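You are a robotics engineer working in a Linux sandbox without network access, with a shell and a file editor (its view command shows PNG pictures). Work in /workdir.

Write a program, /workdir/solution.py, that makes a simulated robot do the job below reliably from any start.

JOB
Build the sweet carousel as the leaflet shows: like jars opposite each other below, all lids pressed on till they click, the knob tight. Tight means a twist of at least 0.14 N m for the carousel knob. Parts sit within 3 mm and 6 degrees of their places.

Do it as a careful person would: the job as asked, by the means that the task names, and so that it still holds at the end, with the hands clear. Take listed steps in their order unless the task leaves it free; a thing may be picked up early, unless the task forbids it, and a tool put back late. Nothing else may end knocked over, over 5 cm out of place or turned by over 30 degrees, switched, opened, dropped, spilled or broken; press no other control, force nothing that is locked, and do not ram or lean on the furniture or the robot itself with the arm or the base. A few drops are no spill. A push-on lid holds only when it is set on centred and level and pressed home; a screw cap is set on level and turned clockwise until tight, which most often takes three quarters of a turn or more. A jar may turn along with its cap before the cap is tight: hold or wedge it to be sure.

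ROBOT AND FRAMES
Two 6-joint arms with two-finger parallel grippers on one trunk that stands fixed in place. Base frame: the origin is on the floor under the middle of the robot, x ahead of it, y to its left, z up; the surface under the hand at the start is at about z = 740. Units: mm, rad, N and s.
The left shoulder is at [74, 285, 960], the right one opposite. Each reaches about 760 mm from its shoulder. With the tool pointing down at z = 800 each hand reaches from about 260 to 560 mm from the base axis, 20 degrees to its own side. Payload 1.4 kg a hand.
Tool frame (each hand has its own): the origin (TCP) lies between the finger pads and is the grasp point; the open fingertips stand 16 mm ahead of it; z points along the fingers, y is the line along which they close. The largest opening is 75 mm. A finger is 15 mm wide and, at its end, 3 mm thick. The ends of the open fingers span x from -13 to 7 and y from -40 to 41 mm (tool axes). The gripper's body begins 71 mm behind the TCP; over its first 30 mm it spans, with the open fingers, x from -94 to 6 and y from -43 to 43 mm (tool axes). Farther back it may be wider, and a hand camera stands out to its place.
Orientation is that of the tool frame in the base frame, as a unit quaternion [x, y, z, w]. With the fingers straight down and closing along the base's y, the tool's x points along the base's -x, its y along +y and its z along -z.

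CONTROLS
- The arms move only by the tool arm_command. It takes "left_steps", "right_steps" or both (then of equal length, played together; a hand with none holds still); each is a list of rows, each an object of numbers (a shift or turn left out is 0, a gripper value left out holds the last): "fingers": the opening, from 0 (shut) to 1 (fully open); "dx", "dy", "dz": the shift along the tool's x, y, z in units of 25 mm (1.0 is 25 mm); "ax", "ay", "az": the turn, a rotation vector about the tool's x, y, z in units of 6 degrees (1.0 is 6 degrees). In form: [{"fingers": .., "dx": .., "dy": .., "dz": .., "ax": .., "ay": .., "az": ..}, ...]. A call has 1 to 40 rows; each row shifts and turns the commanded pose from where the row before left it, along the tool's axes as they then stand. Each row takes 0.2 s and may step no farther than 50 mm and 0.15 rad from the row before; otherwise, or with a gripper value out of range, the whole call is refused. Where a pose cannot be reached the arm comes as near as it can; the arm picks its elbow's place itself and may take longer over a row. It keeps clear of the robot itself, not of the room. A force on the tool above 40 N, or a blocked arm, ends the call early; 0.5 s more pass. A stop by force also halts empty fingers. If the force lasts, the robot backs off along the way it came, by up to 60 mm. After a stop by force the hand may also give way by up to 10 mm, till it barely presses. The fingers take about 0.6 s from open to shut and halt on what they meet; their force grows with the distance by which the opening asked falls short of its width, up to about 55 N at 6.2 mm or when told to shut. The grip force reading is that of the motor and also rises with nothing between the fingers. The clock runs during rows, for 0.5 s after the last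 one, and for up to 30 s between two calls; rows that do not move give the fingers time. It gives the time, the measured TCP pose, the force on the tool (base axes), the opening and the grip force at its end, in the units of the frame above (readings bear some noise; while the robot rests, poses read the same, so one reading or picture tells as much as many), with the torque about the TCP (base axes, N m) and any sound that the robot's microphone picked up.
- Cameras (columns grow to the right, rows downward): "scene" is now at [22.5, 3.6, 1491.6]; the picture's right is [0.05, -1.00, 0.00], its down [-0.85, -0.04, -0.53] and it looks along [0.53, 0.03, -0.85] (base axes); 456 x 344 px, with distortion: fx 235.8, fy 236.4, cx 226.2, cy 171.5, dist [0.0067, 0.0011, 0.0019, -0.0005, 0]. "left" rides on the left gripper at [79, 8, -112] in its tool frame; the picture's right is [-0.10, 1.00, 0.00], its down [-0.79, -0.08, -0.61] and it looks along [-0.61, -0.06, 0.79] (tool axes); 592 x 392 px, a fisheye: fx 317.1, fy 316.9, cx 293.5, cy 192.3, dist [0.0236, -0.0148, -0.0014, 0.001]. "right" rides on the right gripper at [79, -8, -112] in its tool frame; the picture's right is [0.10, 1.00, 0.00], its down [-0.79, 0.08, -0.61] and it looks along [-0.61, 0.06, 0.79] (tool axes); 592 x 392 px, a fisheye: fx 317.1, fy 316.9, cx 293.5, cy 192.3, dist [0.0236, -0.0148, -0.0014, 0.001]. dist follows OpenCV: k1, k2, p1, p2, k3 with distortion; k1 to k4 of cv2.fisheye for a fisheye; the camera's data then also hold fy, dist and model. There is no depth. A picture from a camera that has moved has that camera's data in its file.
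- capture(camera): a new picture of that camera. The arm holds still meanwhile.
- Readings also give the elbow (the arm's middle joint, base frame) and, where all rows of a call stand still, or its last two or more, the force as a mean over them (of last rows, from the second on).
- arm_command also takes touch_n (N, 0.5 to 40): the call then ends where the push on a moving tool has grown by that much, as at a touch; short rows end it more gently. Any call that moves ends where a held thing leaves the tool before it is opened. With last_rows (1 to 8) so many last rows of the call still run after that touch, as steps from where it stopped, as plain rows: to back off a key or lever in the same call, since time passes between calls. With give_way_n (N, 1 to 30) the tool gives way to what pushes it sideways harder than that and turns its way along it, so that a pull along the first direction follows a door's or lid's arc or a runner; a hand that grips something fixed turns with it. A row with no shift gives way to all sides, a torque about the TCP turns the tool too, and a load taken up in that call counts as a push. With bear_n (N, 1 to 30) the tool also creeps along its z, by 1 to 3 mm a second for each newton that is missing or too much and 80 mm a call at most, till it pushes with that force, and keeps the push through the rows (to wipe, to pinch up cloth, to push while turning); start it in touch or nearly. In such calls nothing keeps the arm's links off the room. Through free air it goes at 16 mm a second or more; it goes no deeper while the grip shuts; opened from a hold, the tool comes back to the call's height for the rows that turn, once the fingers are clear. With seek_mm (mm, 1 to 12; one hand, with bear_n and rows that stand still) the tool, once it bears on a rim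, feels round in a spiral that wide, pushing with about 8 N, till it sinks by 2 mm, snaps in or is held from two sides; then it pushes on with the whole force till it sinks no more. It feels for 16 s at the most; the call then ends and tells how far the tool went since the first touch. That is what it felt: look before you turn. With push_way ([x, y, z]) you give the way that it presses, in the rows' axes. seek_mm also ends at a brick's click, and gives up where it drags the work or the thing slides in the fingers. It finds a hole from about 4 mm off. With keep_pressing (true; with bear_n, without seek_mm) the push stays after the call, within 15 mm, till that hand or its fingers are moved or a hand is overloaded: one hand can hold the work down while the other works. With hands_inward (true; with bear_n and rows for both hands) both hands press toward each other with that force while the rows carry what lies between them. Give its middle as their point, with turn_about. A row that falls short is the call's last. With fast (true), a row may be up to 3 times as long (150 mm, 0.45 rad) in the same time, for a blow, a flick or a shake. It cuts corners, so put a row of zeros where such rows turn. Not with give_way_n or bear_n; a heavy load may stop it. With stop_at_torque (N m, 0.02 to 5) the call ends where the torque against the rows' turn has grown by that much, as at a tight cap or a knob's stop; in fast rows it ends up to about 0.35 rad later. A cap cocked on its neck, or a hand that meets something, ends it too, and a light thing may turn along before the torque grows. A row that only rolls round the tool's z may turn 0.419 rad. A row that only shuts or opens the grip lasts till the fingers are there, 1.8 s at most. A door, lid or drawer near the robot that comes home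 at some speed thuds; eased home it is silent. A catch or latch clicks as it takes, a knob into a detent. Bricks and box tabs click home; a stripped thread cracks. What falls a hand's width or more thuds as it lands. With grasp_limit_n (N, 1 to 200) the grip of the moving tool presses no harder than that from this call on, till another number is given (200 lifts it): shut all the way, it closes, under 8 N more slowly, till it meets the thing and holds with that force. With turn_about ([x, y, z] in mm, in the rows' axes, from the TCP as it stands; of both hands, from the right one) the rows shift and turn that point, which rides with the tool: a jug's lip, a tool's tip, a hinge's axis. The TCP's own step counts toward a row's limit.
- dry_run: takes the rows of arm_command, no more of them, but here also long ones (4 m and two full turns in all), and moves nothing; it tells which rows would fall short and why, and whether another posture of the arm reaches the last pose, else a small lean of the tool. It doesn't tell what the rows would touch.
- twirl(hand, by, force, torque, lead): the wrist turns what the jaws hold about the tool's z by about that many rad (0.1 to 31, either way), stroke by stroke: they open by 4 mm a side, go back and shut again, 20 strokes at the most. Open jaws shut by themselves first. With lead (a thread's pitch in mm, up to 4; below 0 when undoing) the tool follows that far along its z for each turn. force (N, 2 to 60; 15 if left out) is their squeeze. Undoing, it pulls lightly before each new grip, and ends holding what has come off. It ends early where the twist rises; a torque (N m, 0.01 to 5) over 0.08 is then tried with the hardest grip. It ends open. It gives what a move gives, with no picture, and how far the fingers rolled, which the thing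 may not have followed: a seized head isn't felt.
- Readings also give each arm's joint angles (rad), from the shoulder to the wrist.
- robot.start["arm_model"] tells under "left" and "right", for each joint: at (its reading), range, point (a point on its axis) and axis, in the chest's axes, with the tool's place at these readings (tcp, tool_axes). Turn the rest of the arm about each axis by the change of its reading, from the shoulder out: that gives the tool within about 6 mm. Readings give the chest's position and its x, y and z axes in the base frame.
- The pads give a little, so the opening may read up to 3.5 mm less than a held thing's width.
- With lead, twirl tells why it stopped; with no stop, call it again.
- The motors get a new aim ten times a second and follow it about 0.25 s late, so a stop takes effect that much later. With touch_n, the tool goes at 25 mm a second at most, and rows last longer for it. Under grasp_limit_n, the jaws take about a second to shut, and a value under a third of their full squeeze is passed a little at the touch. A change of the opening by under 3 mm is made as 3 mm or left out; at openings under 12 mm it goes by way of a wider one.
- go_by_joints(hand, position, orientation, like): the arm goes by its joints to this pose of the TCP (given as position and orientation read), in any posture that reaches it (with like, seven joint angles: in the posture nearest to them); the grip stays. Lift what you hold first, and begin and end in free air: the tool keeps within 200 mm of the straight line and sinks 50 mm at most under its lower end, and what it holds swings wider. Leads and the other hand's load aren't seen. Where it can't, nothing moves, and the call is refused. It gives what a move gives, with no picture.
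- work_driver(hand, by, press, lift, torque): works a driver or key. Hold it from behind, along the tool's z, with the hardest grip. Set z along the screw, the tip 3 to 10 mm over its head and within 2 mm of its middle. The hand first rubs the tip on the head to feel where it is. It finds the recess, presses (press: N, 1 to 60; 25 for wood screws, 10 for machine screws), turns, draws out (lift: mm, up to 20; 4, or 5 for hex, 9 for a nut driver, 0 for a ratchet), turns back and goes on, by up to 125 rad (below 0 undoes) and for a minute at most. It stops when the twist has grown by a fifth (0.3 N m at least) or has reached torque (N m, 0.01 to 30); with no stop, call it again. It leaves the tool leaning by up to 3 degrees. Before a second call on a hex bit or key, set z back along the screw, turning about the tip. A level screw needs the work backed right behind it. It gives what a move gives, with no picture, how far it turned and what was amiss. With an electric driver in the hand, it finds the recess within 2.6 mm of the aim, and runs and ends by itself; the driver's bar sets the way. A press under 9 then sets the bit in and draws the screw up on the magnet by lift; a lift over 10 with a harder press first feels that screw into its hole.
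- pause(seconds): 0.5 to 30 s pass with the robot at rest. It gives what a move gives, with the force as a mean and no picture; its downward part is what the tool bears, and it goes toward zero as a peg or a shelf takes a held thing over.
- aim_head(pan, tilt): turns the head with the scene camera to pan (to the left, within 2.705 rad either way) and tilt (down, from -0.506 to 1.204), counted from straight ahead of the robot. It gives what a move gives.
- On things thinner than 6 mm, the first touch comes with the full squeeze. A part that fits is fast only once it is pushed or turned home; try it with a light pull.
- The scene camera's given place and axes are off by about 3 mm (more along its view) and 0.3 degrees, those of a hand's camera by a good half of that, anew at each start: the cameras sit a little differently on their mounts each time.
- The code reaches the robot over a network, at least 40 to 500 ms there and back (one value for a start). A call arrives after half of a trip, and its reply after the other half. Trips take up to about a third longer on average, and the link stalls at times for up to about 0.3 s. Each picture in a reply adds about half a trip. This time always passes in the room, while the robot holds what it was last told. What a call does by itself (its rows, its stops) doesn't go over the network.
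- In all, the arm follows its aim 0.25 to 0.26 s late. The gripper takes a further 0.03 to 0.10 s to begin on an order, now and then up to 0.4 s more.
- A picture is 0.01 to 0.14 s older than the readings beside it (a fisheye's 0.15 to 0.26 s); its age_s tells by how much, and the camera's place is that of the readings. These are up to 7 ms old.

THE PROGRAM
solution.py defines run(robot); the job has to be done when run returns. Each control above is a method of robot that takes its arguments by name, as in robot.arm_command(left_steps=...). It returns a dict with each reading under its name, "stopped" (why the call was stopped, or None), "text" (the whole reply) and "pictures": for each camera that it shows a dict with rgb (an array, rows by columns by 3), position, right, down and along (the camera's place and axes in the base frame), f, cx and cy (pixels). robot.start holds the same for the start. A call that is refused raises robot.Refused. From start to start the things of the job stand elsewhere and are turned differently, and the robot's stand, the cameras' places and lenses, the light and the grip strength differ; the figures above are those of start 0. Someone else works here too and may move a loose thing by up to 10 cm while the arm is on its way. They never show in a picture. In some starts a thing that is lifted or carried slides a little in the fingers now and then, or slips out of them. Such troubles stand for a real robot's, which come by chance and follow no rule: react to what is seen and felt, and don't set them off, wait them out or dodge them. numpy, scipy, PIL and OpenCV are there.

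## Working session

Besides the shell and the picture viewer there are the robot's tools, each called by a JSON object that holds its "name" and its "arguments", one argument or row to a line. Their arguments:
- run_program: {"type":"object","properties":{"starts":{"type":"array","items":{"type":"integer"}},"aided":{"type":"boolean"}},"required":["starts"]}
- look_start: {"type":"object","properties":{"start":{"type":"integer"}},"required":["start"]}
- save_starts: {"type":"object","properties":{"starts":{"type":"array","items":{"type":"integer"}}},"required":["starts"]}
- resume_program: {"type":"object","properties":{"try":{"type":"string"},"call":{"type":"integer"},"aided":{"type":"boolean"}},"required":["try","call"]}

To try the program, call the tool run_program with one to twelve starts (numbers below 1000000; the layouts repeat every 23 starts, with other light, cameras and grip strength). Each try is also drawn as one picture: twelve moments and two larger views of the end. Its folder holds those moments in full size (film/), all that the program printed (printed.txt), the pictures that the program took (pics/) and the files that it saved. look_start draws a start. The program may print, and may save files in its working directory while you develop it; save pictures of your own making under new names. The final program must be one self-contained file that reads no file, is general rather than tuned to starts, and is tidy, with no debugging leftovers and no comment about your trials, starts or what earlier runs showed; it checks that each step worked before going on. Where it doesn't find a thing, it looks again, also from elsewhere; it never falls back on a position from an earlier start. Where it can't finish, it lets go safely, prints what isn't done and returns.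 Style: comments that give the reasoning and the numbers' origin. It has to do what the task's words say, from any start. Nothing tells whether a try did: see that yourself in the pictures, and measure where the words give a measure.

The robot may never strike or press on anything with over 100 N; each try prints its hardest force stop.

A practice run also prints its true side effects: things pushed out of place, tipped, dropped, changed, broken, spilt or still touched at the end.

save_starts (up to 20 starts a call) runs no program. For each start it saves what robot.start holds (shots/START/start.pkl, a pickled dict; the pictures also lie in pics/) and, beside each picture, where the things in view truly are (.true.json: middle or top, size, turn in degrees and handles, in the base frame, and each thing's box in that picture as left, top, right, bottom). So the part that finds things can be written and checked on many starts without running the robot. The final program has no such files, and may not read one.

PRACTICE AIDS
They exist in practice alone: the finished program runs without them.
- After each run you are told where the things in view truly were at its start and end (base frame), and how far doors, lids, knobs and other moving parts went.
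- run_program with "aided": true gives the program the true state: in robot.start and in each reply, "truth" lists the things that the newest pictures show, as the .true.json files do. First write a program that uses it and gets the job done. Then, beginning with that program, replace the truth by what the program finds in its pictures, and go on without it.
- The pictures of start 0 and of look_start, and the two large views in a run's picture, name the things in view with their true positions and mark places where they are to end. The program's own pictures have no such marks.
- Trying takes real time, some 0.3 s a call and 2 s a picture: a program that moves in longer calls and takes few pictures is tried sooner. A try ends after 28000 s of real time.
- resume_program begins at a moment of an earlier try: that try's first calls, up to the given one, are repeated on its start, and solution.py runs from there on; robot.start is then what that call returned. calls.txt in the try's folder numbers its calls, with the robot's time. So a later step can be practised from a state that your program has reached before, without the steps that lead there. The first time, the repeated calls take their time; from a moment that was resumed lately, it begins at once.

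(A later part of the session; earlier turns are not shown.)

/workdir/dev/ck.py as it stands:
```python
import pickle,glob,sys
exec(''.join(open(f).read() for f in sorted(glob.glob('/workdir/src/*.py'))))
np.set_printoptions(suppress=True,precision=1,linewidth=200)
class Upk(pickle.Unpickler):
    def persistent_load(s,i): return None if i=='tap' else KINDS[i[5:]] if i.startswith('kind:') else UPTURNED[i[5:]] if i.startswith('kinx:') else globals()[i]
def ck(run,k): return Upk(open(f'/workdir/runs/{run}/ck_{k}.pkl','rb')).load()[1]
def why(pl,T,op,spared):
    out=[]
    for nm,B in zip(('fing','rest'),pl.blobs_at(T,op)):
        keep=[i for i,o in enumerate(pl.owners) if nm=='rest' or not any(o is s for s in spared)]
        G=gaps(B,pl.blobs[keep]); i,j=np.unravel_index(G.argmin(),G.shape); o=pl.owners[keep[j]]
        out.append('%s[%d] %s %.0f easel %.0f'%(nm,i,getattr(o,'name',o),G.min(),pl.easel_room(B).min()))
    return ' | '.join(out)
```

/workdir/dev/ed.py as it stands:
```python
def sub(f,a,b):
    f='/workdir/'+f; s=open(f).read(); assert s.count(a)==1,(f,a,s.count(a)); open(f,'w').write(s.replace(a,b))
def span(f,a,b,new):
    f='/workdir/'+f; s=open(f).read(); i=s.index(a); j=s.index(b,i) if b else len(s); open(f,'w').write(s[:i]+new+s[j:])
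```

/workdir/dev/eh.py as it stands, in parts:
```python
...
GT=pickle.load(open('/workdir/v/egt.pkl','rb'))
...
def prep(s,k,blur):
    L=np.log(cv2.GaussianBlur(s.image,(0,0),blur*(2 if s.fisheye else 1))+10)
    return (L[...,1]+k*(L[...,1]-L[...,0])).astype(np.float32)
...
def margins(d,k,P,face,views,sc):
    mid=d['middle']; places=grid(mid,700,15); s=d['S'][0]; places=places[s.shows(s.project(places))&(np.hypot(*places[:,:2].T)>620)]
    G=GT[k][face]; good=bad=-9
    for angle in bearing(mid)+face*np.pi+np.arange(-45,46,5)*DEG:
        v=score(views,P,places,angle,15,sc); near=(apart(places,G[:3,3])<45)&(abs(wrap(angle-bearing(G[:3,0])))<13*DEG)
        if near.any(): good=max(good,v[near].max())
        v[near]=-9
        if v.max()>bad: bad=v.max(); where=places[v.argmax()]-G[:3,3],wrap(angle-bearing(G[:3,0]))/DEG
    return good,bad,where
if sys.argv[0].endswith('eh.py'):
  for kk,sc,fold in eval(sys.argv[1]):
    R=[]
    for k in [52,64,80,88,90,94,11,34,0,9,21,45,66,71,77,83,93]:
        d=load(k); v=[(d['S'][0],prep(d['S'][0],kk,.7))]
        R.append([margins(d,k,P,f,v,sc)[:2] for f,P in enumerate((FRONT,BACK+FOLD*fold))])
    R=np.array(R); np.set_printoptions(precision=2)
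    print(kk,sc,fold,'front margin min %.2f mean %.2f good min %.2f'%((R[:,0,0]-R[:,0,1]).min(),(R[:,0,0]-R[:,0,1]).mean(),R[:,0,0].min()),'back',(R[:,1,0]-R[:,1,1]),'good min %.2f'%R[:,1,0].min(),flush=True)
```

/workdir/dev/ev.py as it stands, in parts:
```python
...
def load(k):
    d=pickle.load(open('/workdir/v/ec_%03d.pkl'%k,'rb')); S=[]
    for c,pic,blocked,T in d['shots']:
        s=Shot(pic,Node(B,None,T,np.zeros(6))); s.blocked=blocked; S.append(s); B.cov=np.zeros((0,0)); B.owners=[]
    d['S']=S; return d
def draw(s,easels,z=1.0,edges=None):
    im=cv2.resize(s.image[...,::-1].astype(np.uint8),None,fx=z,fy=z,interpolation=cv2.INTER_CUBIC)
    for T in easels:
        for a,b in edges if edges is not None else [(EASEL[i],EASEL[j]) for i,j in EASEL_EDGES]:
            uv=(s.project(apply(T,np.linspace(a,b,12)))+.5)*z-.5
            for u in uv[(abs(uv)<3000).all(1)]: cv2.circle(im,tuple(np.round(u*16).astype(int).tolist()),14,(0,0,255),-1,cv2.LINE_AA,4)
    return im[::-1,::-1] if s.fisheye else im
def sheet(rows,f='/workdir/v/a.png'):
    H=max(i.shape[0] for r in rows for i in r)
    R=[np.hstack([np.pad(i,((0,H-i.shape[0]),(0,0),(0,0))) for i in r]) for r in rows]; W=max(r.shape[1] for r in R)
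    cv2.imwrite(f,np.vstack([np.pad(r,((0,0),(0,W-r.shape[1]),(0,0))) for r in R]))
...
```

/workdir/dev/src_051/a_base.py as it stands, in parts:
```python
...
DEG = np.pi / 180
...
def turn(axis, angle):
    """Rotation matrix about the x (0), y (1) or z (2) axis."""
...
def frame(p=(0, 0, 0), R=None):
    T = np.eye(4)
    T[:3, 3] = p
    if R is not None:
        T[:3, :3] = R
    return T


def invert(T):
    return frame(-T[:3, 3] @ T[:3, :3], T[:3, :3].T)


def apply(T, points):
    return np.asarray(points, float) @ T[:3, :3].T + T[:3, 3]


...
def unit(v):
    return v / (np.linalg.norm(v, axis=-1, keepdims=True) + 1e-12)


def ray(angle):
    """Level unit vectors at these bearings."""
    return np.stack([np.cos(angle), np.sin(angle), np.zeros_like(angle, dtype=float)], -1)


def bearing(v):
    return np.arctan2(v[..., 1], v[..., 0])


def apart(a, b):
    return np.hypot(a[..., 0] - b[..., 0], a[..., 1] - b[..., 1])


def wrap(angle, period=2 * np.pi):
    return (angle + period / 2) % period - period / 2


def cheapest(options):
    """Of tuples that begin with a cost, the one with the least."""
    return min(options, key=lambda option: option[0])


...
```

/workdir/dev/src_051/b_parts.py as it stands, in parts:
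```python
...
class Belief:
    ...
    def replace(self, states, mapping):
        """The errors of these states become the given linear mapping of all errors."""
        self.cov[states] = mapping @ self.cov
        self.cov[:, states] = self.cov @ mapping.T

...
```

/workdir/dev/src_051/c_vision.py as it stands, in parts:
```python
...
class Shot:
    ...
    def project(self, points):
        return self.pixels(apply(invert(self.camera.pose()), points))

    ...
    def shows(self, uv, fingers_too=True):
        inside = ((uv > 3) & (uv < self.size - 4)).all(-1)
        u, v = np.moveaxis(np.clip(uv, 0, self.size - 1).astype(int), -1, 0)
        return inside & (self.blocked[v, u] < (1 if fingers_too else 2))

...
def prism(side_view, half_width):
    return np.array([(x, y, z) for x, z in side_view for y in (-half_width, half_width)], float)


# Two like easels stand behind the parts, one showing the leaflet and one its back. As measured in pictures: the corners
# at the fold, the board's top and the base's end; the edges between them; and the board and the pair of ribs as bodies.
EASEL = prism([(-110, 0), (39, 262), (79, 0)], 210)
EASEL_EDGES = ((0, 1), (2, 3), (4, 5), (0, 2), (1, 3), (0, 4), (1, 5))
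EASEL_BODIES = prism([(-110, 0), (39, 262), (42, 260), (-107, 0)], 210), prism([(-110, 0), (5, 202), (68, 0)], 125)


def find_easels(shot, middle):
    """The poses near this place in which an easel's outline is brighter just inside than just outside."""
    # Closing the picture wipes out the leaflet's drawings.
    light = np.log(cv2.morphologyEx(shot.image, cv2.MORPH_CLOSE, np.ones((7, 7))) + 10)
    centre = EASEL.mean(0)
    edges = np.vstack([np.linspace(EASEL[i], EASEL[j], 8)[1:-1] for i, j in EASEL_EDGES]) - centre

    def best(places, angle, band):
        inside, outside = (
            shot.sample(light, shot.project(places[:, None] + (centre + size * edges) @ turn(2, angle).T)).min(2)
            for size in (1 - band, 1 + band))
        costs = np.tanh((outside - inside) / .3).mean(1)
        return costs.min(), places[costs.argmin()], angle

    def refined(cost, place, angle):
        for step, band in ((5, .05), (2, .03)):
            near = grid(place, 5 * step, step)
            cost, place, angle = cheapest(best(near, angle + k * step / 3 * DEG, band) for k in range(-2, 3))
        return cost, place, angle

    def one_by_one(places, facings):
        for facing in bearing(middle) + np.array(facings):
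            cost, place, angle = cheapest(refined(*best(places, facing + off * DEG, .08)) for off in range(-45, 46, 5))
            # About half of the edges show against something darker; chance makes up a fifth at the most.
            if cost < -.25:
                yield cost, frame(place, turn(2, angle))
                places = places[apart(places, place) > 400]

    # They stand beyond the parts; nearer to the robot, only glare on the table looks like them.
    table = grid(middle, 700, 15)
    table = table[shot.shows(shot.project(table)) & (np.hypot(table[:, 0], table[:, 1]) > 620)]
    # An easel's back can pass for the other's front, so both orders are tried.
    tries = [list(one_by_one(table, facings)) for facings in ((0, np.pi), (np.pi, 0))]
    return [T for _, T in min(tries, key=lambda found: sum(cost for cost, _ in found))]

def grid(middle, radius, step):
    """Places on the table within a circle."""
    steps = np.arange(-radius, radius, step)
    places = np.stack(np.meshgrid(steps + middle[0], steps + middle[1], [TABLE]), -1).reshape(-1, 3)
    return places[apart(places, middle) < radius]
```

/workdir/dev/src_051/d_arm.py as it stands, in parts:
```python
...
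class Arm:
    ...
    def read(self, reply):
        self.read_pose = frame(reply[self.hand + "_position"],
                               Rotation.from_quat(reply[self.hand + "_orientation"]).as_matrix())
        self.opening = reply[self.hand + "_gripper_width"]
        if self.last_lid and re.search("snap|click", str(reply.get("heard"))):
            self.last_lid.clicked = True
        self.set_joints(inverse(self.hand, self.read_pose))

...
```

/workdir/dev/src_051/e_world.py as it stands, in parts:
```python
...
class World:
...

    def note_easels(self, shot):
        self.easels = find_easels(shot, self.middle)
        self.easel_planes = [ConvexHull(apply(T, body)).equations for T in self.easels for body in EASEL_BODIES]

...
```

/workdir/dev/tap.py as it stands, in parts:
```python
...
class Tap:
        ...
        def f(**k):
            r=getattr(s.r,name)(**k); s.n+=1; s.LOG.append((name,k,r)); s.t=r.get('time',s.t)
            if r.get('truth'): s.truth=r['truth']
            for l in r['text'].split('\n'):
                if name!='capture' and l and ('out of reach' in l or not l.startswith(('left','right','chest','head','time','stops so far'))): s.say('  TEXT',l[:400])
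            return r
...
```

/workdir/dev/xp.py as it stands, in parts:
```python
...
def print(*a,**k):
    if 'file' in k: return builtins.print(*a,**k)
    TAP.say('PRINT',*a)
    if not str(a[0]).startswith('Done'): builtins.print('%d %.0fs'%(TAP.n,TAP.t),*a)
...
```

```bash
cd /workdir && python - <<'EOF'
s=open('dev/eh.py').read()
s=s.replace("    G=GT[k][face]; good","    places=places[apart(places,GT[k][0][:3,3])>420] if face else places\n    G=GT[k][face]; good")
s=s.replace("for kk,sc,fold in","for kk,sc,fold,nv in").replace("v=[(d['S'][0],prep(d['S'][0],kk,.7))]","v=[(s,prep(s,kk,.7)) for s in d['S'][:nv]]").replace("print(kk,sc,fold,","print(kk,sc,fold,nv,")
open('dev/eh.py','w').write(s)
EOF
export OMP_NUM_THREADS=1 OPENBLAS_NUM_THREADS=1; time (python dev/eh.py "[(0,.3,1,1),(2,.3,1,1),(0,.3,1,5),(0,.15,1,1)]" > v/l0.log 2>&1 & python dev/eh.py "[(2,.3,2,1),(4,.3,1,1),(2,.3,1,5),(2,.5,1,1)]" > v/l1.log 2>&1; wait); cat v/l0.log v/l1.log
```

```text
0 0.3 1 1 front margin min 0.05 mean 0.21 good min 0.70 back [0.07 0.08 0.04 0.08 0.09 0.1  0.09 0.02 0.24 0.11 0.23 0.12 0.12 0.12 0.22 0.32 0.29] good min 0.44
2 0.3 1 1 front margin min 0.08 mean 0.21 good min 0.75 back [ 0.07  0.04  0.01  0.08  0.04  0.08  0.03 -0.01  0.24  0.08  0.21  0.12  0.1   0.11  0.21  0.3   0.28] good min 0.42
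0 0.3 1 5 front margin min 0.00 mean 0.43 good min 1.26 back [0.36 0.25 0.35 0.4  0.28 0.4  0.36 0.19 0.37 0.28 0.49 0.33 0.26 0.53 0.34 0.36 0.43] good min 1.10
0 0.15 1 1 front margin min 0.06 mean 0.21 good min 0.80 back [ 0.04  0.07  0.01  0.09  0.02  0.1   0.02 -0.03  0.19 -0.03  0.18  0.07  0.14  0.08  0.14  0.29  0.25] good min 0.50
2 0.3 2 1 front margin min 0.08 mean 0.21 good min 0.75 back [ 0.05  0.06 -0.    0.05  0.05  0.07  0.04  0.01  0.21  0.04  0.21  0.08  0.05  0.06  0.17  0.31  0.27] good min 0.43
4 0.3 1 1 front margin min 0.10 mean 0.20 good min 0.75 back [ 0.02  0.01 -0.04  0.08  0.03  0.06  0.01 -0.04  0.23  0.06  0.19  0.12  0.06  0.09  0.19  0.28  0.27] good min 0.39
2 0.3 1 5 front margin min 0.00 mean 0.44 good min 1.31 back [0.28 0.18 0.07 0.44 0.32 0.38 0.19 0.19 0.37 0.29 0.47 0.32 0.2  0.49 0.34 0.36 0.41] good min 1.14
2 0.5 1 1 front margin min 0.07 mean 0.20 good min 0.66 back [ 0.03  0.02 -0.02  0.06  0.07  0.07  0.06  0.01  0.23  0.13  0.19  0.13  0.08  0.11  0.18  0.28  0.26] good min 0.33
real	1m44.624s
user	3m26.632s
sys	0m0.442s
```

```bash
cd /workdir && PYTHONPATH=dev python - <<'EOF'
from ed import *
span('src/c_vision.py','# Two like easels stand behind the parts','def grid(middle','''# Two like easels stand behind the parts, one showing the leaflet and one its back. As measured in pictures: the corners
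# at the fold, the board's top and the base's end; and the board and the pair of ribs as bodies.
EASEL = prism([(-110, 0), (39, 262), (79, 0)], 210)
EASEL_BODIES = prism([(-110, 0), (39, 262), (42, 260), (-107, 0)], 210), prism([(-110, 0), (5, 202), (68, 0)], 125)


def easel_marks():
    """For an easel's front and for its back: points, each with the way in which a picture gets lighter there."""
    fold, top, end = EASEL[::2] * [1, 0, 1]
    left, along, up = ray(np.pi / 2), unit(end - fold), unit(top - fold)

    def at(to, share, y):
        return fold + share * (to - fold) + y * left

    def rim(to, ys, shares):
        return ([(at(to, 1, y), unit(fold - to)) for y in ys]
                + [(at(to, share, 210 * side), -side * left) for share in shares for side in (1, -1)])

    # The leaflet has three rows of four drawings, each about 50 mm wide, with white paper between them.
    rows, gutters = (.135, .4, .7), (-195, -100, 0, 100, 195)
    front = rim(top, gutters, (*rows, .27, .55, .9)) + [(at(top, 0, y), up) for y in gutters]
    front += [(at(top, row, y + 25 * side), side * left) for row in rows for y in range(-150, 151, 100)
              for side in (1, -1)]
    # The back is plain card, which lies in deep shade at the fold between the ribs.
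    back = rim(top, range(-180, 181, 60), (.3, .5, .7, .9)) + rim(end, range(-180, 181, 60), (.3, .5, .7, .9))
    back += [mark for y in (-80, 0, 80) for mark in ((at(top, .1, y), up), (at(end, .15, y), along))]
    return [np.array(marks).transpose(1, 0, 2) for marks in (front, back)]


def find_easels(shots, middle):
    """The poses of the easels near this place. The first picture, the head's, proposes some; all of them decide,
    since from above, in dim light, the card hardly stands out from the table."""
    lights = [np.log(cv2.GaussianBlur(shot.image[..., 1], (0, 0), .7 + .7 * shot.fisheye) + 10) for shot in shots]

    def scores(marks, places, angle, band, views):
        """How much lighter the pictures are on one side of each mark, by band mm, than on the other: up to 1 a view."""
        total = 0
        for shot, light in zip(shots[:views], lights):
            a, b = (shot.project(places[:, None] + (marks[0] + by * marks[1]) @ turn(2, angle).T).astype(np.float32)
                    for by in (band, -band))
            rise = cv2.remap(light, a, None, cv2.INTER_LINEAR) - cv2.remap(light, b, None, cv2.INTER_LINEAR)
            total += (np.tanh(rise / .3) * shot.shows(a) * shot.shows(b)).mean(1)
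        return total

    def refined(marks, place, angle):
        for step, band in ((5, 9), (2, 5)):
            near, angles = grid(place, 4.5 * step, step), angle + np.arange(-2, 3) * step / 4 * DEG
            found = np.array([scores(marks, near, angle, band, len(shots)) for angle in angles])
            i, k = np.unravel_index(found.argmax(), found.shape)
            place, angle = near[k], angles[i]
        return -found.max(), frame(place, turn(2, angle))

    # They stand beyond the parts, and roughly square to the head's view.
    places, poses = grid(middle, 700, 15), []
    places = places[shots[0].shows(shots[0].project(places)) & (np.hypot(places[:, 0], places[:, 1]) > 620)]
    for marks, facing in zip(easel_marks(), (0, np.pi)):
        angles = bearing(middle) + facing + np.arange(-45, 46, 5) * DEG
        found, options = np.array([scores(marks, places, angle, 15, 1) for angle in angles]), []
        for _ in range(10):
            i, k = np.unravel_index(found.argmax(), found.shape)
            options.append(refined(marks, places[k], angles[i]))
            found[max(i - 1, 0):i + 2, apart(places, places[k]) < 25] = -1
        poses.append(cheapest(options)[1])
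        places = places[apart(places, poses[0][:3, 3]) > 420]
    return poses


''')
sub('src/e_world.py','''    def note_easels(self, shot):
        self.easels = find_easels(shot, self.middle)''','''    def note_easels(self, shots):
        self.easels = find_easels(shots, self.middle)''')
EOF
grep -n "def cheapest" -A4 src/a_base.py; cat > dev/ei.py <<'EOF'
exec(open('/workdir/dev/ev.py').read())
import time
KS=[int(f[-7:-4]) for f in sorted(glob.glob('/workdir/v/ec_*.pkl'))]
GT=pickle.load(open('/workdir/v/egt.pkl','rb')); OUT={}
for k in KS[int(sys.argv[1])::2]:
    d=load(k); t=time.time(); OUT[k]=[find_easels(d['S'][:n],d['middle']) for n in (1,5)],next(p for n,p,_ in d['parts'] if n=='foot')
    e=[[(apart(T[:3,3],G[:3,3]),abs(wrap(bearing(T[:3,0])-bearing(G[:3,0])))/DEG) for T,G in zip(r,GT[k])] for r in OUT[k][0]]
    if np.max(np.array(e)*[1,5])>14: print(k,np.round(e).ravel(),'%.1fs'%(time.time()-t),flush=True)
pickle.dump(OUT,open('/workdir/v/ei%s.pkl'%sys.argv[1],'wb'))
EOF
export OMP_NUM_THREADS=1 OPENBLAS_NUM_THREADS=1; time (python dev/ei.py 0 > v/l0.log 2>&1 & python dev/ei.py 1 > v/l1.log 2>&1; wait); cat v/l0.log v/l1.log
```

```text
108:def cheapest(options):
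109-    """Of tuples that begin with a cost, the one with the least."""
110-    return min(options, key=lambda option: option[0])
111-
112-
34 [ 3.  1. 10.  6.  7.  0.  6.  6.] 2.1s
52 [  7.   0. 481.  28.   8.   2.   3.   1.] 2.2s
58 [3. 3. 3. 0. 1. 2. 3. 0.] 2.2s
66 [ 6.  0.  3.  0.  7.  0. 12.  4.] 1.9s
80 [  5.   1. 445.   1.   8.   1.   5.   1.] 2.3s
88 [  5.   2. 425.   0.   5.   1.   3.   0.] 2.1s
real	1m22.461s
user	2m41.637s
sys	0m1.107s
```

```bash
cd /workdir && PYTHONPATH=dev python - <<'EOF'
from ed import *
sub('src/c_vision.py','''        return -found.max(), frame(place, turn(2, angle))''','''        # The table's grain has fine stripes, so the broad contrast counts as well.
        return -found.max() - 2 * scores(marks, place[None], angle, 15, len(shots))[0], frame(place, turn(2, angle))''')
EOF
export OMP_NUM_THREADS=1 OPENBLAS_NUM_THREADS=1; (python dev/ei.py 0 > v/l0.log 2>&1 & python dev/ei.py 1 > v/l1.log 2>&1; wait); cat v/l0.log v/l1.log; cat > dev/ej.py <<'EOF'
exec(open('/workdir/dev/ck.py').read())
O={**pickle.load(open('/workdir/v/ei0.pkl','rb')),**pickle.load(open('/workdir/v/ei1.pkl','rb'))}
GT=pickle.load(open('/workdir/v/egt.pkl','rb')); BAD={52,64,80,88,90,94}
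for name,get in (('old',lambda k:GT[k] if k not in BAD else None),('scene',lambda k:O[k][0][0]),('multi',lambda k:O[k][0][1])):
    E=[]
    for l in range(23):
        V=[[np.r_[(apply(T,[-110 if f==0 else 79,210*s,0])-O[k][1])[:2]] for f,T in enumerate(get(k)) for s in (1,-1)] for k in O if k%23==l and get(k)]
        V=np.array(V); E+=list(np.linalg.norm(V-np.median(V,0),axis=2))
    print(name,'median',np.median(E,0),'90%',np.percentile(E,90,axis=0),'max',np.max(E,0))
print(np.mean([[(invert(G)@T)[:2,3] for G,T in zip(GT[k],O[k][0][1])] for k in O if k not in BAD],0))
EOF
python dev/ej.py
```

```text
34 [ 3.  1. 10.  6.  8.  0.  6.  6.] 2.2s
73 [4. 0. 1. 0. 6. 0. 6. 3.] 1.8s
52 [  7.   2. 458.   1.   8.   3.   3.   1.] 2.0s
62 [2. 1. 2. 0. 7. 5. 1. 1.] 1.9s
66 [ 6.  0.  3.  0.  7.  0. 12.  4.] 1.9s
80 [  4.   2. 436.   7.   8.   1.   5.   1.] 2.2s
88 [5. 2. 6. 1. 8. 4. 3. 0.] 1.9s
129 [ 5.  1.  4.  0. 12.  3.  2.  2.] 2.0s
old median [1.9 1.9 1.6 1.7] 90% [4.5 5.1 4.2 4.2] max [95.5 92.  96.1 96.2]
scene median [1.3 1.2 1.8 1.9] 90% [4.5 4.7 8.3 5.9] max [ 89.9  91.  463.  458.2]
multi median [1.9 2.4 1.7 2.1] 90% [4.6 8.  4.6 5.4] max [96.3 91.9 94.  94.8]
[[-4.3 -0.6]
 [ 1.5  0.8]]
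```

```bash
cd /workdir && PYTHONPATH=dev python - <<'EOF'
from ed import *
sub('src/c_vision.py','''        for step, band in ((5, 9), (2, 5)):
            near, angles = grid(place, 4.5 * step, step), angle + np.arange(-2, 3) * step / 4 * DEG''','''        for step, band in ((6, 9), (3, 6), (1.5, 4)):
            near, angles = grid(place, 3.5 * step, step), angle + np.arange(-3, 4) * step / 3 * DEG''')
EOF
export OMP_NUM_THREADS=1 OPENBLAS_NUM_THREADS=1; (python dev/ei.py 0 > v/l0.log 2>&1 & python dev/ei.py 1 > v/l1.log 2>&1; wait); cat v/l0.log v/l1.log; python dev/ej.py; cat > dev/ek.py <<'EOF'
exec(open('/workdir/dev/ev.py').read())
O={**pickle.load(open('/workdir/v/ei0.pkl','rb')),**pickle.load(open('/workdir/v/ei1.pkl','rb'))}
E=[(EASEL[i],EASEL[j]) for i,j in ((0,1),(2,3),(4,5),(0,2),(1,3),(0,4),(1,5))]
rows=[]
for k in map(int,sys.argv[1:]):
    d=load(k); rows.append([draw(d['S'][0],O[k][0][1],1.6,E)[40:340,100:700]]+[draw(s,O[k][0][1],1.1,E)[:300] for s in d['S'][2::2]])
sheet(rows)
EOF
python dev/ek.py 88 90 66 62
```

```text
34 [ 2.  1. 10.  6.  5.  0.  7.  6.] 2.3s
87 [3. 2. 0. 1. 4. 3. 2. 1.] 2.4s
17 [5. 1. 1. 0. 7. 3. 3. 0.] 2.3s
52 [  7.   0. 458.   1.   6.   2.   4.   0.] 2.3s
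66 [5. 0. 2. 0. 5. 0. 9. 3.] 2.4s
80 [  4.   1. 437.   6.   7.   2.   3.   1.] 2.5s
88 [8. 2. 5. 1. 8. 4. 2. 1.] 2.3s
90 [ 2.  1. 10.  3.  2.  1.  3.  0.] 2.1s
old median [1.9 1.9 1.6 1.7] 90% [4.5 5.1 4.2 4.2] max [95.5 92.  96.1 96.2]
scene median [1.2 1.5 1.5 2. ] 90% [3.2 4.2 8.8 5.8] max [ 93.7  94.2 460.1 457.4]
multi median [1.9 2.4 1.7 1.6] 90% [4.1 5.8 4.4 4.9] max [93.  97.1 96.1 92.6]
[[-3.3 -0.8]
 [ 1.7  1.2]]
```

View /workdir/v/a.png

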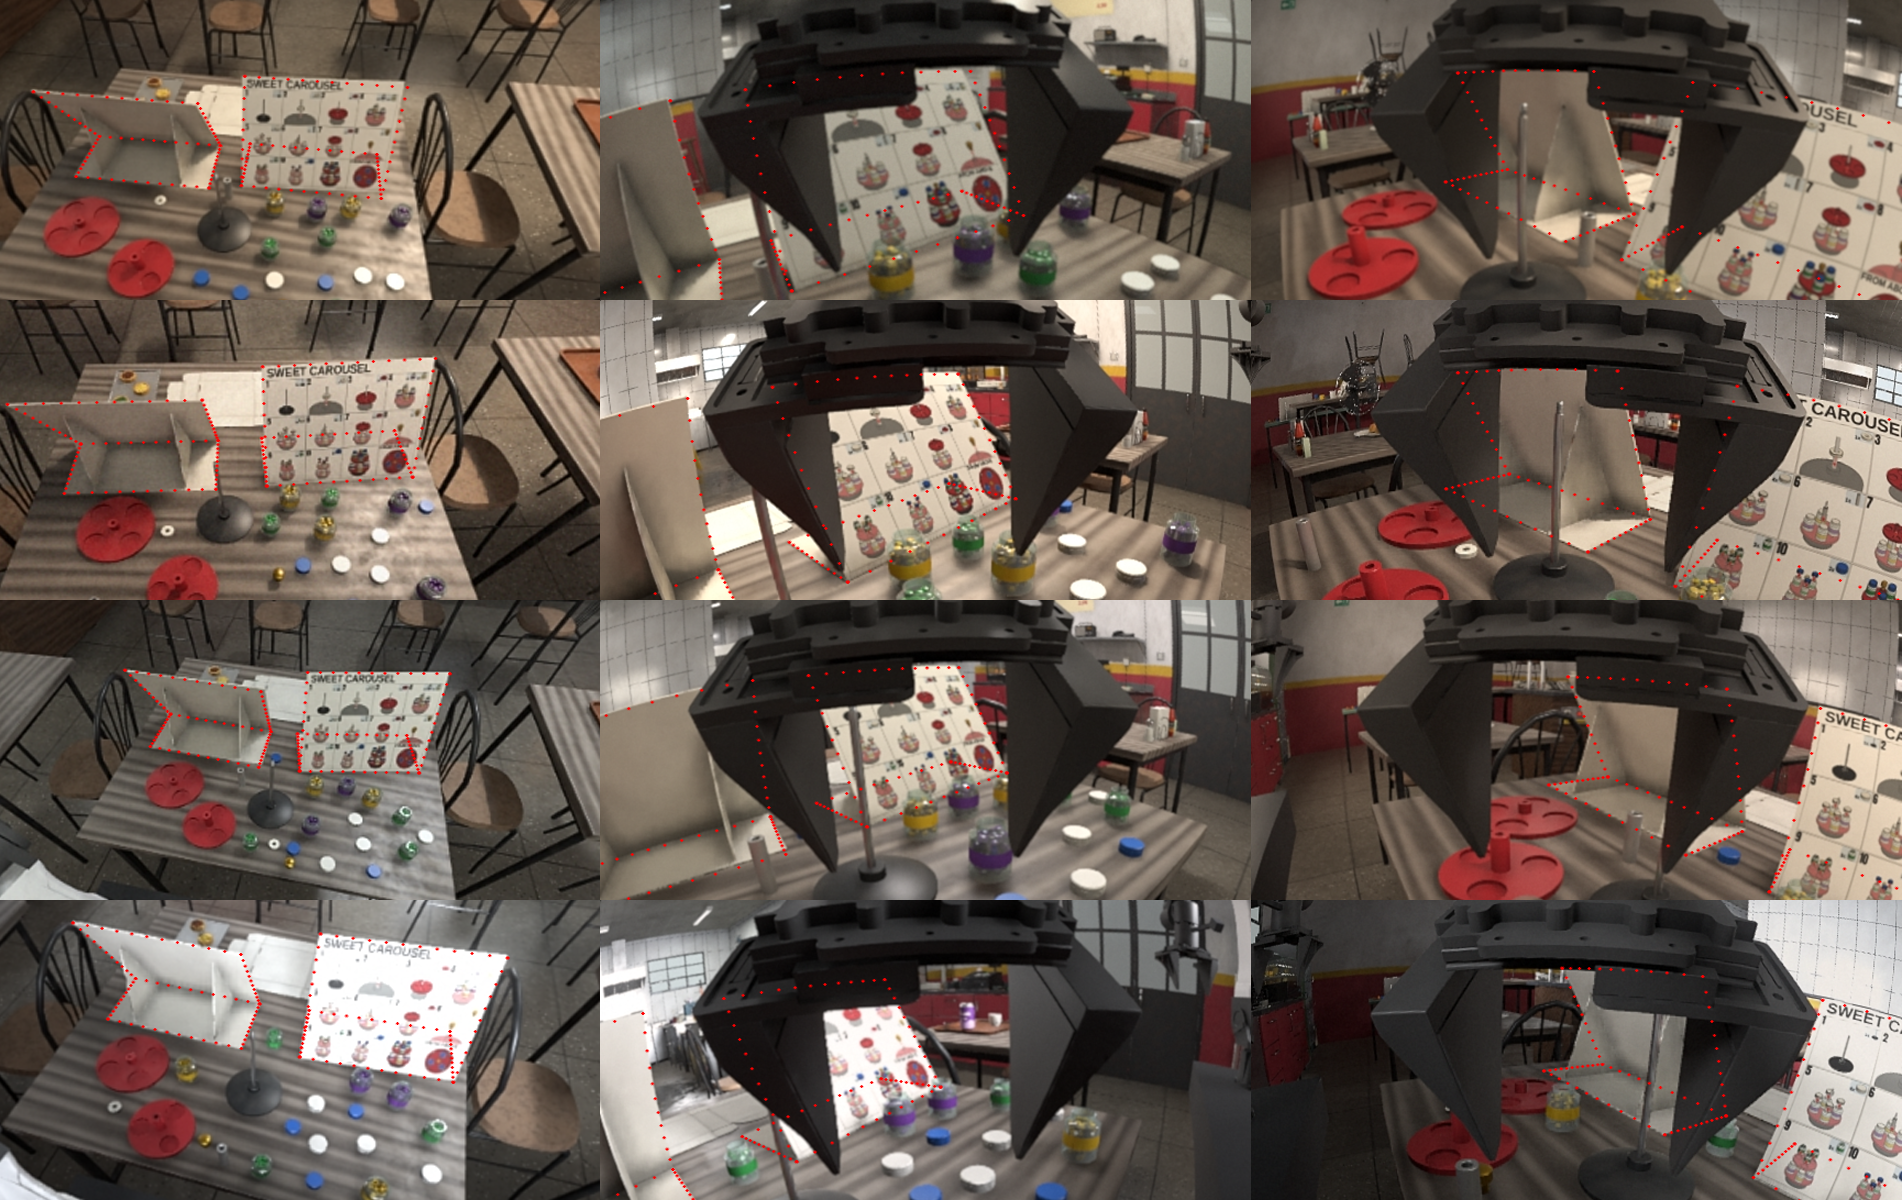

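```bash
cd /workdir && PYTHONPATH=dev python - <<'EOF'
from ed import *
span('src/c_vision.py','def easel_marks():','def grid(middle','''def easel_marks():
    """For an easel's front and for its back: points on its rim, and points within, each with the way in which a
    picture gets lighter there."""
    fold, top, end = EASEL[::2] * [1, 0, 1]
    left, up = ray(np.pi / 2), unit(top - fold)

    def at(to, share, y):
        return fold + share * (to - fold) + y * left

    def rim(to):
        return ([(at(to, 1, y), unit(fold - to)) for y in across]
                + [(at(to, share, 210 * side), -side * left) for share in (.3, .5, .7, .9) for side in (1, -1)])

    across = range(-195, 196, 65)
    # The leaflet has three rows of four drawings, each about 50 mm wide, with white paper between them.
    drawings = [(at(top, row, y + 25 * side), side * left)
                for row in (.135, .4, .7) for y in range(-150, 151, 100) for side in (1, -1)]
    # The back is plain card, in deep shade at the fold between the ribs.
    shade = [(at(to, .12, y), unit(to - fold)) for to in (top, end) for y in (-80, 0, 80)]
    return (rim(top) + [(at(top, 0, y), up) for y in across], drawings), (rim(top) + rim(end), shade)


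def find_easels(shots, middle):
    """The poses of the two easels near this place. The first picture, the head's, proposes some; all of them decide,
    since from above, in dim light, the card hardly stands out from the table."""
    lights = [np.log(cv2.GaussianBlur(shot.image[..., 1], (0, 0), .7 + .7 * shot.fisheye) + 10) for shot in shots]

    def scores(marks, places, angle, band, views=None):
        """How much lighter the pictures are band mm to one side of the marks than to the other: up to 1 a view."""
        total, (points, ways) = 0, np.swapaxes(marks, 0, 1) @ turn(2, angle).T
        for shot, light in zip(shots[:views], lights):
            a, b = (np.float32(shot.project(places[:, None] + points + by * ways)) for by in (band, -band))
            rise = cv2.remap(light, a, None, cv2.INTER_LINEAR) - cv2.remap(light, b, None, cv2.INTER_LINEAR)
            total += (np.tanh(rise / .3) * shot.shows(a) * shot.shows(b)).mean(1)
        return total

    def refined(rim, inner, place, angle):
        for step, band in ((6, 9), (3, 6), (1.5, 4)):
            near, angles = grid(place, 3.5 * step, step), angle + np.arange(-3, 4) * step / 3 * DEG
            found = np.array([scores(rim, near, angle, band) for angle in angles])
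            i, k = np.unravel_index(found.argmax(), found.shape)
            place, angle = near[k], angles[i]
        # The table's grain has fine stripes, so the broad contrast counts for more than the sharp one.
        return -found.max() - 2 * scores(rim + inner, place[None], angle, 15)[0], frame(place, turn(2, angle))

    def best(rim, inner, places, angles):
        found, options = np.array([scores(rim + inner, places, angle, 15, 1) for angle in angles]), []
        for _ in range(10):
            i, k = np.unravel_index(found.argmax(), found.shape)
            options.append(refined(rim, inner, places[k], angles[i]))
            found[max(i - 1, 0):i + 2, apart(places, places[k]) < 25] = -1
        return cheapest(options)[1]

    # The leaflet roughly faces the head. The other easel, which is harder to make out, stands in a row with it.
    (front, back), places = easel_marks(), grid(middle, 700, 15)
    places = places[shots[0].shows(shots[0].project(places))]
    leaflet = best(*front, places, bearing(middle) + np.arange(-45, 46, 5) * DEG)
    behind, beside, _ = abs(apply(invert(leaflet), places)).T
    facing = bearing(leaflet[:3, 0]) + np.pi
    return leaflet, best(*back, places[(behind < 250) & (beside > 420)], facing + np.arange(-25, 26, 5) * DEG)


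''')
EOF
export OMP_NUM_THREADS=1 OPENBLAS_NUM_THREADS=1; (python dev/ei.py 0 > v/l0.log 2>&1 & python dev/ei.py 1 > v/l1.log 2>&1; wait); cat v/l0.log v/l1.log; python dev/ej.py
```

```text
18 [ 2.  1.  3.  0.  2.  0. 10.  4.] 2.6s
34 [ 1.  1. 10.  5.  2.  2.  7.  6.] 2.7s
80 [ 3.  1. 10.  6.  5.  1.  4.  1.] 3.4s
old median [1.9 1.9 1.6 1.7] 90% [4.5 5.1 4.2 4.2] max [95.5 92.  96.1 96.2]
scene median [0.9 1.2 1.7 1.8] 90% [2.6 3.5 4.9 4.6] max [95.  96.1 81.3 96.5]
multi median [1.9 2.2 1.6 1.4] 90% [5.3 6.4 4.4 4.1] max [94.4 96.4 95.9 94.1]
[[-0.2 -0.9]
 [ 1.6  1.3]]
```

```bash
cd /workdir && PYTHONPATH=dev python - <<'EOF'
from ed import *
sub('src/c_vision.py','''        for step, band in ((6, 9), (3, 6), (1.5, 4)):''','''        # The last touch is left to the head's picture, of which it is known best from where it was taken.
        for step, band, views in ((6, 9, None), (3, 6, None), (1.5, 4, 1)):''')
sub('src/c_vision.py','scores(rim, near, angle, band) for','scores(rim, near, angle, band, views) for')
sub('src/c_vision.py','''        # The table's grain has fine stripes, so the broad contrast counts for more than the sharp one.
        return -found.max() - 2 * scores(rim + inner, place[None], angle, 15)[0], frame(place, turn(2, angle))''','''        return -sum(scores(rim + inner, place[None], angle, band)[0] for band in (6, 15)), frame(place, turn(2, angle))''')
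EOF
export OMP_NUM_THREADS=1 OPENBLAS_NUM_THREADS=1; (python dev/ei.py 0 > v/l0.log 2>&1 & python dev/ei.py 1 > v/l1.log 2>&1; wait); cat v/l0.log v/l1.log; python dev/ej.py; grep -n "easel" src/[efgh]*.py | cut -c1-150
```

```text
34 [ 1.  1. 10.  5.  1.  1. 10.  5.] 2.9s
64 [ 6.  0. 15.  3.  6.  0.  7.  1.] 2.9s
80 [ 3.  1. 10.  6.  5.  1.  5.  2.] 2.4s
old median [1.9 1.9 1.6 1.7] 90% [4.5 5.1 4.2 4.2] max [95.5 92.  96.1 96.2]
scene median [0.9 1.2 1.7 1.9] 90% [2.7 3.5 7.9 4.6] max [95.  96.1 88.2 96.1]
multi median [1.3 1.4 1.7 1.8] 90% [3.5 4.  7.3 3.8] max [95.  96.1 85.9 96.1]
[[ 0.3 -0.7]
 [ 0.2 -0.3]]
src/e_world.py:20:        self.easels = []                    # their poses
src/e_world.py:21:        self.easel_planes = []              # for each of their bodies, the planes that bound it
src/e_world.py:84:    def note_easels(self, shots):
src/e_world.py:85:        self.easels = find_easels(shots, self.middle)
src/e_world.py:86:        self.easel_planes = [ConvexHull(apply(T, body)).equations for T in self.easels for body in EASEL_BODIES]
src/e_world.py:88:    def easel_room(self, blobs):
src/e_world.py:89:        """How far each blob is from the easels. Their place is known only to 6 mm, so an overlap of up to that much
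src/e_world.py:92:        for planes in self.easel_planes:
src/e_world.py:97:    def behind_easels(self, eye, places):
src/e_world.py:98:        """Which of these places are hidden by an easel, so that all that shows there is a drawing on the leaflet."""
src/e_world.py:100:        for corners in (apply(T, EASEL) for T in self.easels):
src/e_world.py:289:            likely &= shot.overlooks(places) & ~self.behind_easels(shot.camera.place(), places)
src/f_plan.py:103:        self.arm, self.easel_room = arm, world.easel_room
src/f_plan.py:130:                    self.easel_room(np.vstack([fingers, rest])).min())
src/f_plan.py:137:            least = min(least, gaps(load, self.but(gone)).min(), self.easel_room(load).min())
src/g_hands.py:127:        world.note_easels(overview)
src/g_hands.py:134:        world.note_easels(overview)
src/g_hands.py:370:        room = np.minimum(room, self.world.easel_room(columns))
```

{"name": "save_starts", "arguments": {
  "starts": [300,301,302,303,304,305,306,307,308,309,310,311,312,313,314,315,316,317,318,319]
}}

```text
shots/300: start.pkl, pics/000_scene.true.json, pics/000_right.true.json, pics/000_left.true.json
shots/301: start.pkl, pics/000_scene.true.json, pics/000_right.true.json, pics/000_left.true.json
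shots/302: start.pkl, pics/000_scene.true.json, pics/000_right.true.json, pics/000_left.true.json
shots/303: start.pkl, pics/000_scene.true.json, pics/000_right.true.json, pics/000_left.true.json
shots/304: start.pkl, pics/000_scene.true.json, pics/000_right.true.json, pics/000_left.true.json
shots/305: start.pkl, pics/000_scene.true.json, pics/000_right.true.json, pics/000_left.true.json
shots/306: start.pkl, pics/000_scene.true.json, pics/000_right.true.json, pics/000_left.true.json
shots/307: start.pkl, pics/000_scene.true.json, pics/000_right.true.json, pics/000_left.true.json
shots/308: start.pkl, pics/000_scene.true.json, pics/000_right.true.json, pics/000_left.true.json
shots/309: start.pkl, pics/000_scene.true.json, pics/000_right.true.json, pics/000_left.true.json
shots/310: start.pkl, pics/000_scene.true.json, pics/000_right.true.json, pics/000_left.true.json
shots/311: start.pkl, pics/000_scene.true.json, pics/000_right.true.json, pics/000_left.true.json
shots/312: start.pkl, pics/000_scene.true.json, pics/000_right.true.json, pics/000_left.true.json
shots/313: start.pkl, pics/000_scene.true.json, pics/000_right.true.json, pics/000_left.true.json
shots/314: start.pkl, pics/000_scene.true.json, pics/000_right.true.json, pics/000_left.true.json
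shots/315: start.pkl, pics/000_scene.true.json, pics/000_right.true.json, pics/000_left.true.json
shots/316: start.pkl, pics/000_scene.true.json, pics/000_right.true.json, pics/000_left.true.json
shots/317: start.pkl, pics/000_scene.true.json, pics/000_right.true.json, pics/000_left.true.json
shots/318: start.pkl, pics/000_scene.true.json, pics/000_right.true.json, pics/000_left.true.json
shots/319: start.pkl, pics/000_scene.true.json, pics/000_right.true.json, pics/000_left.true.json
```

```bash
cd /workdir && sed -n 95,175p src/g_hands.py && grep -n "note_easels" -r src && awk 'length>120' src/*.py
```

```text
        pan, down = self.robot.start["head pan, tilt"]
        for aside in (.6, -.6):
            self.robot.aim_head(pan=pan + aside, tilt=down)
            world.look("scene")
            yield self.robot.aim_head(pan=pan, tilt=down)

    def absent(self, names):
        """Those of these kinds of which a part is missing, or has shown in just one picture."""
        return [name for name in names if KINDS[name].count > sum(
            not part.lost and not part.origin for part in self.world.named(name))]

    def find(self, names):
        """Looks about till all parts of these kinds are known."""
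        world, views = self.world, self.views()
        while self.absent(names):
            if next(views, self) is self:
                world.ghosts.clear()
                world.upset = True
                raise Trouble("can't find the " + ", ".join(self.absent(names)))
            # A find that no closer look bears out would keep the real part from being looked for.
            for part in [part for part in world.parts if part.name in names]:
                for aside in (0, .7):
                    if part.origin:
                        self.peek_at(part, aside)
                if part.origin:
                    world.lose(part)

    def survey(self):
        """Finds the parts. Seeing them through its own camera from two sides also calibrates each arm."""
        world = self.world
        self.unfold()
        overview = world.shoot("scene")
        world.note_easels(overview)
        world.look("scene")
        for arm in self.arms:
            places = sorted((part.place() for part in world.parts), key=lambda place: apart(place, shoulder(arm.hand)))
            self.peek(arm, np.mean(places[:8] or [world.middle], 0), 330, 60 * DEG, .3)
            self.peek(arm, world.middle + 40 * UP, 330, 38 * DEG)
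        # By now it is known better from where that picture was taken.
        world.note_easels(overview)
        try:
            self.find(KINDS)
        except Trouble as trouble:
            print(f"Starting although it {trouble}.")
        places = np.vstack([grid(world.middle, 60, 30), *(part.place() for part in world.on_table())])
        world.area = ConvexHull(places[:, :2]).equations

    def look_afresh(self):
        """Finds the loose parts anew, in case one is mistaken for another. The arms still avoid where they were."""
        for arm in self.arms:
            self.park(arm)
        self.world.upset = True
        for part in self.world.on_table():
            self.world.lose(part)
        self.find(KINDS)

    # -- taking

    def reach(self, arm, part, grasp):
        """Brings the open fingers round a part; grasp() gives the tool's pose for where the part is believed to be.
        False if it turns out to stand elsewhere, so that a new plan is needed."""
        world, kind, planner, planned = self.world, part.kind, self.planner(arm), part.place()
        T = grasp()
        # In a narrow place the fingers open less, sharing the room between their inner and outer sides.
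        opening = open_width(kind, max((11, 9, 7, 5), key=lambda spare: min(
            spare, planner.room(T, open_width(kind, spare), touched=(part, "table")) + 2)))
        # The first look is from above all the clutter, since things may have been moved meanwhile.
        rise = max(CLUTTER_TOP + 15 - TABLE - kind.grip[1] * (not part.lies()), hover_height(kind) + 20)
        back = rise * T[:3, 2] * [1, 1, 0] / T[2, 2] - 15 * ray(heading_of(T))
        views = [shifted(T, rise * UP + share * back) for share in (1, .6, .3, 0)]
        views = [T for T in views if not part.seat and arm.room_in_joints(T) > .05 and planner.room(T, opening) > 15]
        for view in views[:1] + [None]:
            self.travel(arm, hovering(kind, grasp()) if view is None else view, opening)
            world.look(arm.hand)
            if not world.seen(part) and part.seat:
                self.confirm(arm, part)
                self.travel(arm, hovering(kind, grasp()), opening)
            elif world.missed(part) or view is None and self.spread(part, arm) > 2:
                world.lose(part)
            world.upset |= part.lost
            if (part.lost or part.kind is not kind or apart(part.place(), planned) > 12
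src/e_world.py:84:    def note_easels(self, shots):
src/g_hands.py:127:        world.note_easels(overview)
src/g_hands.py:134:        world.note_easels(overview)
```

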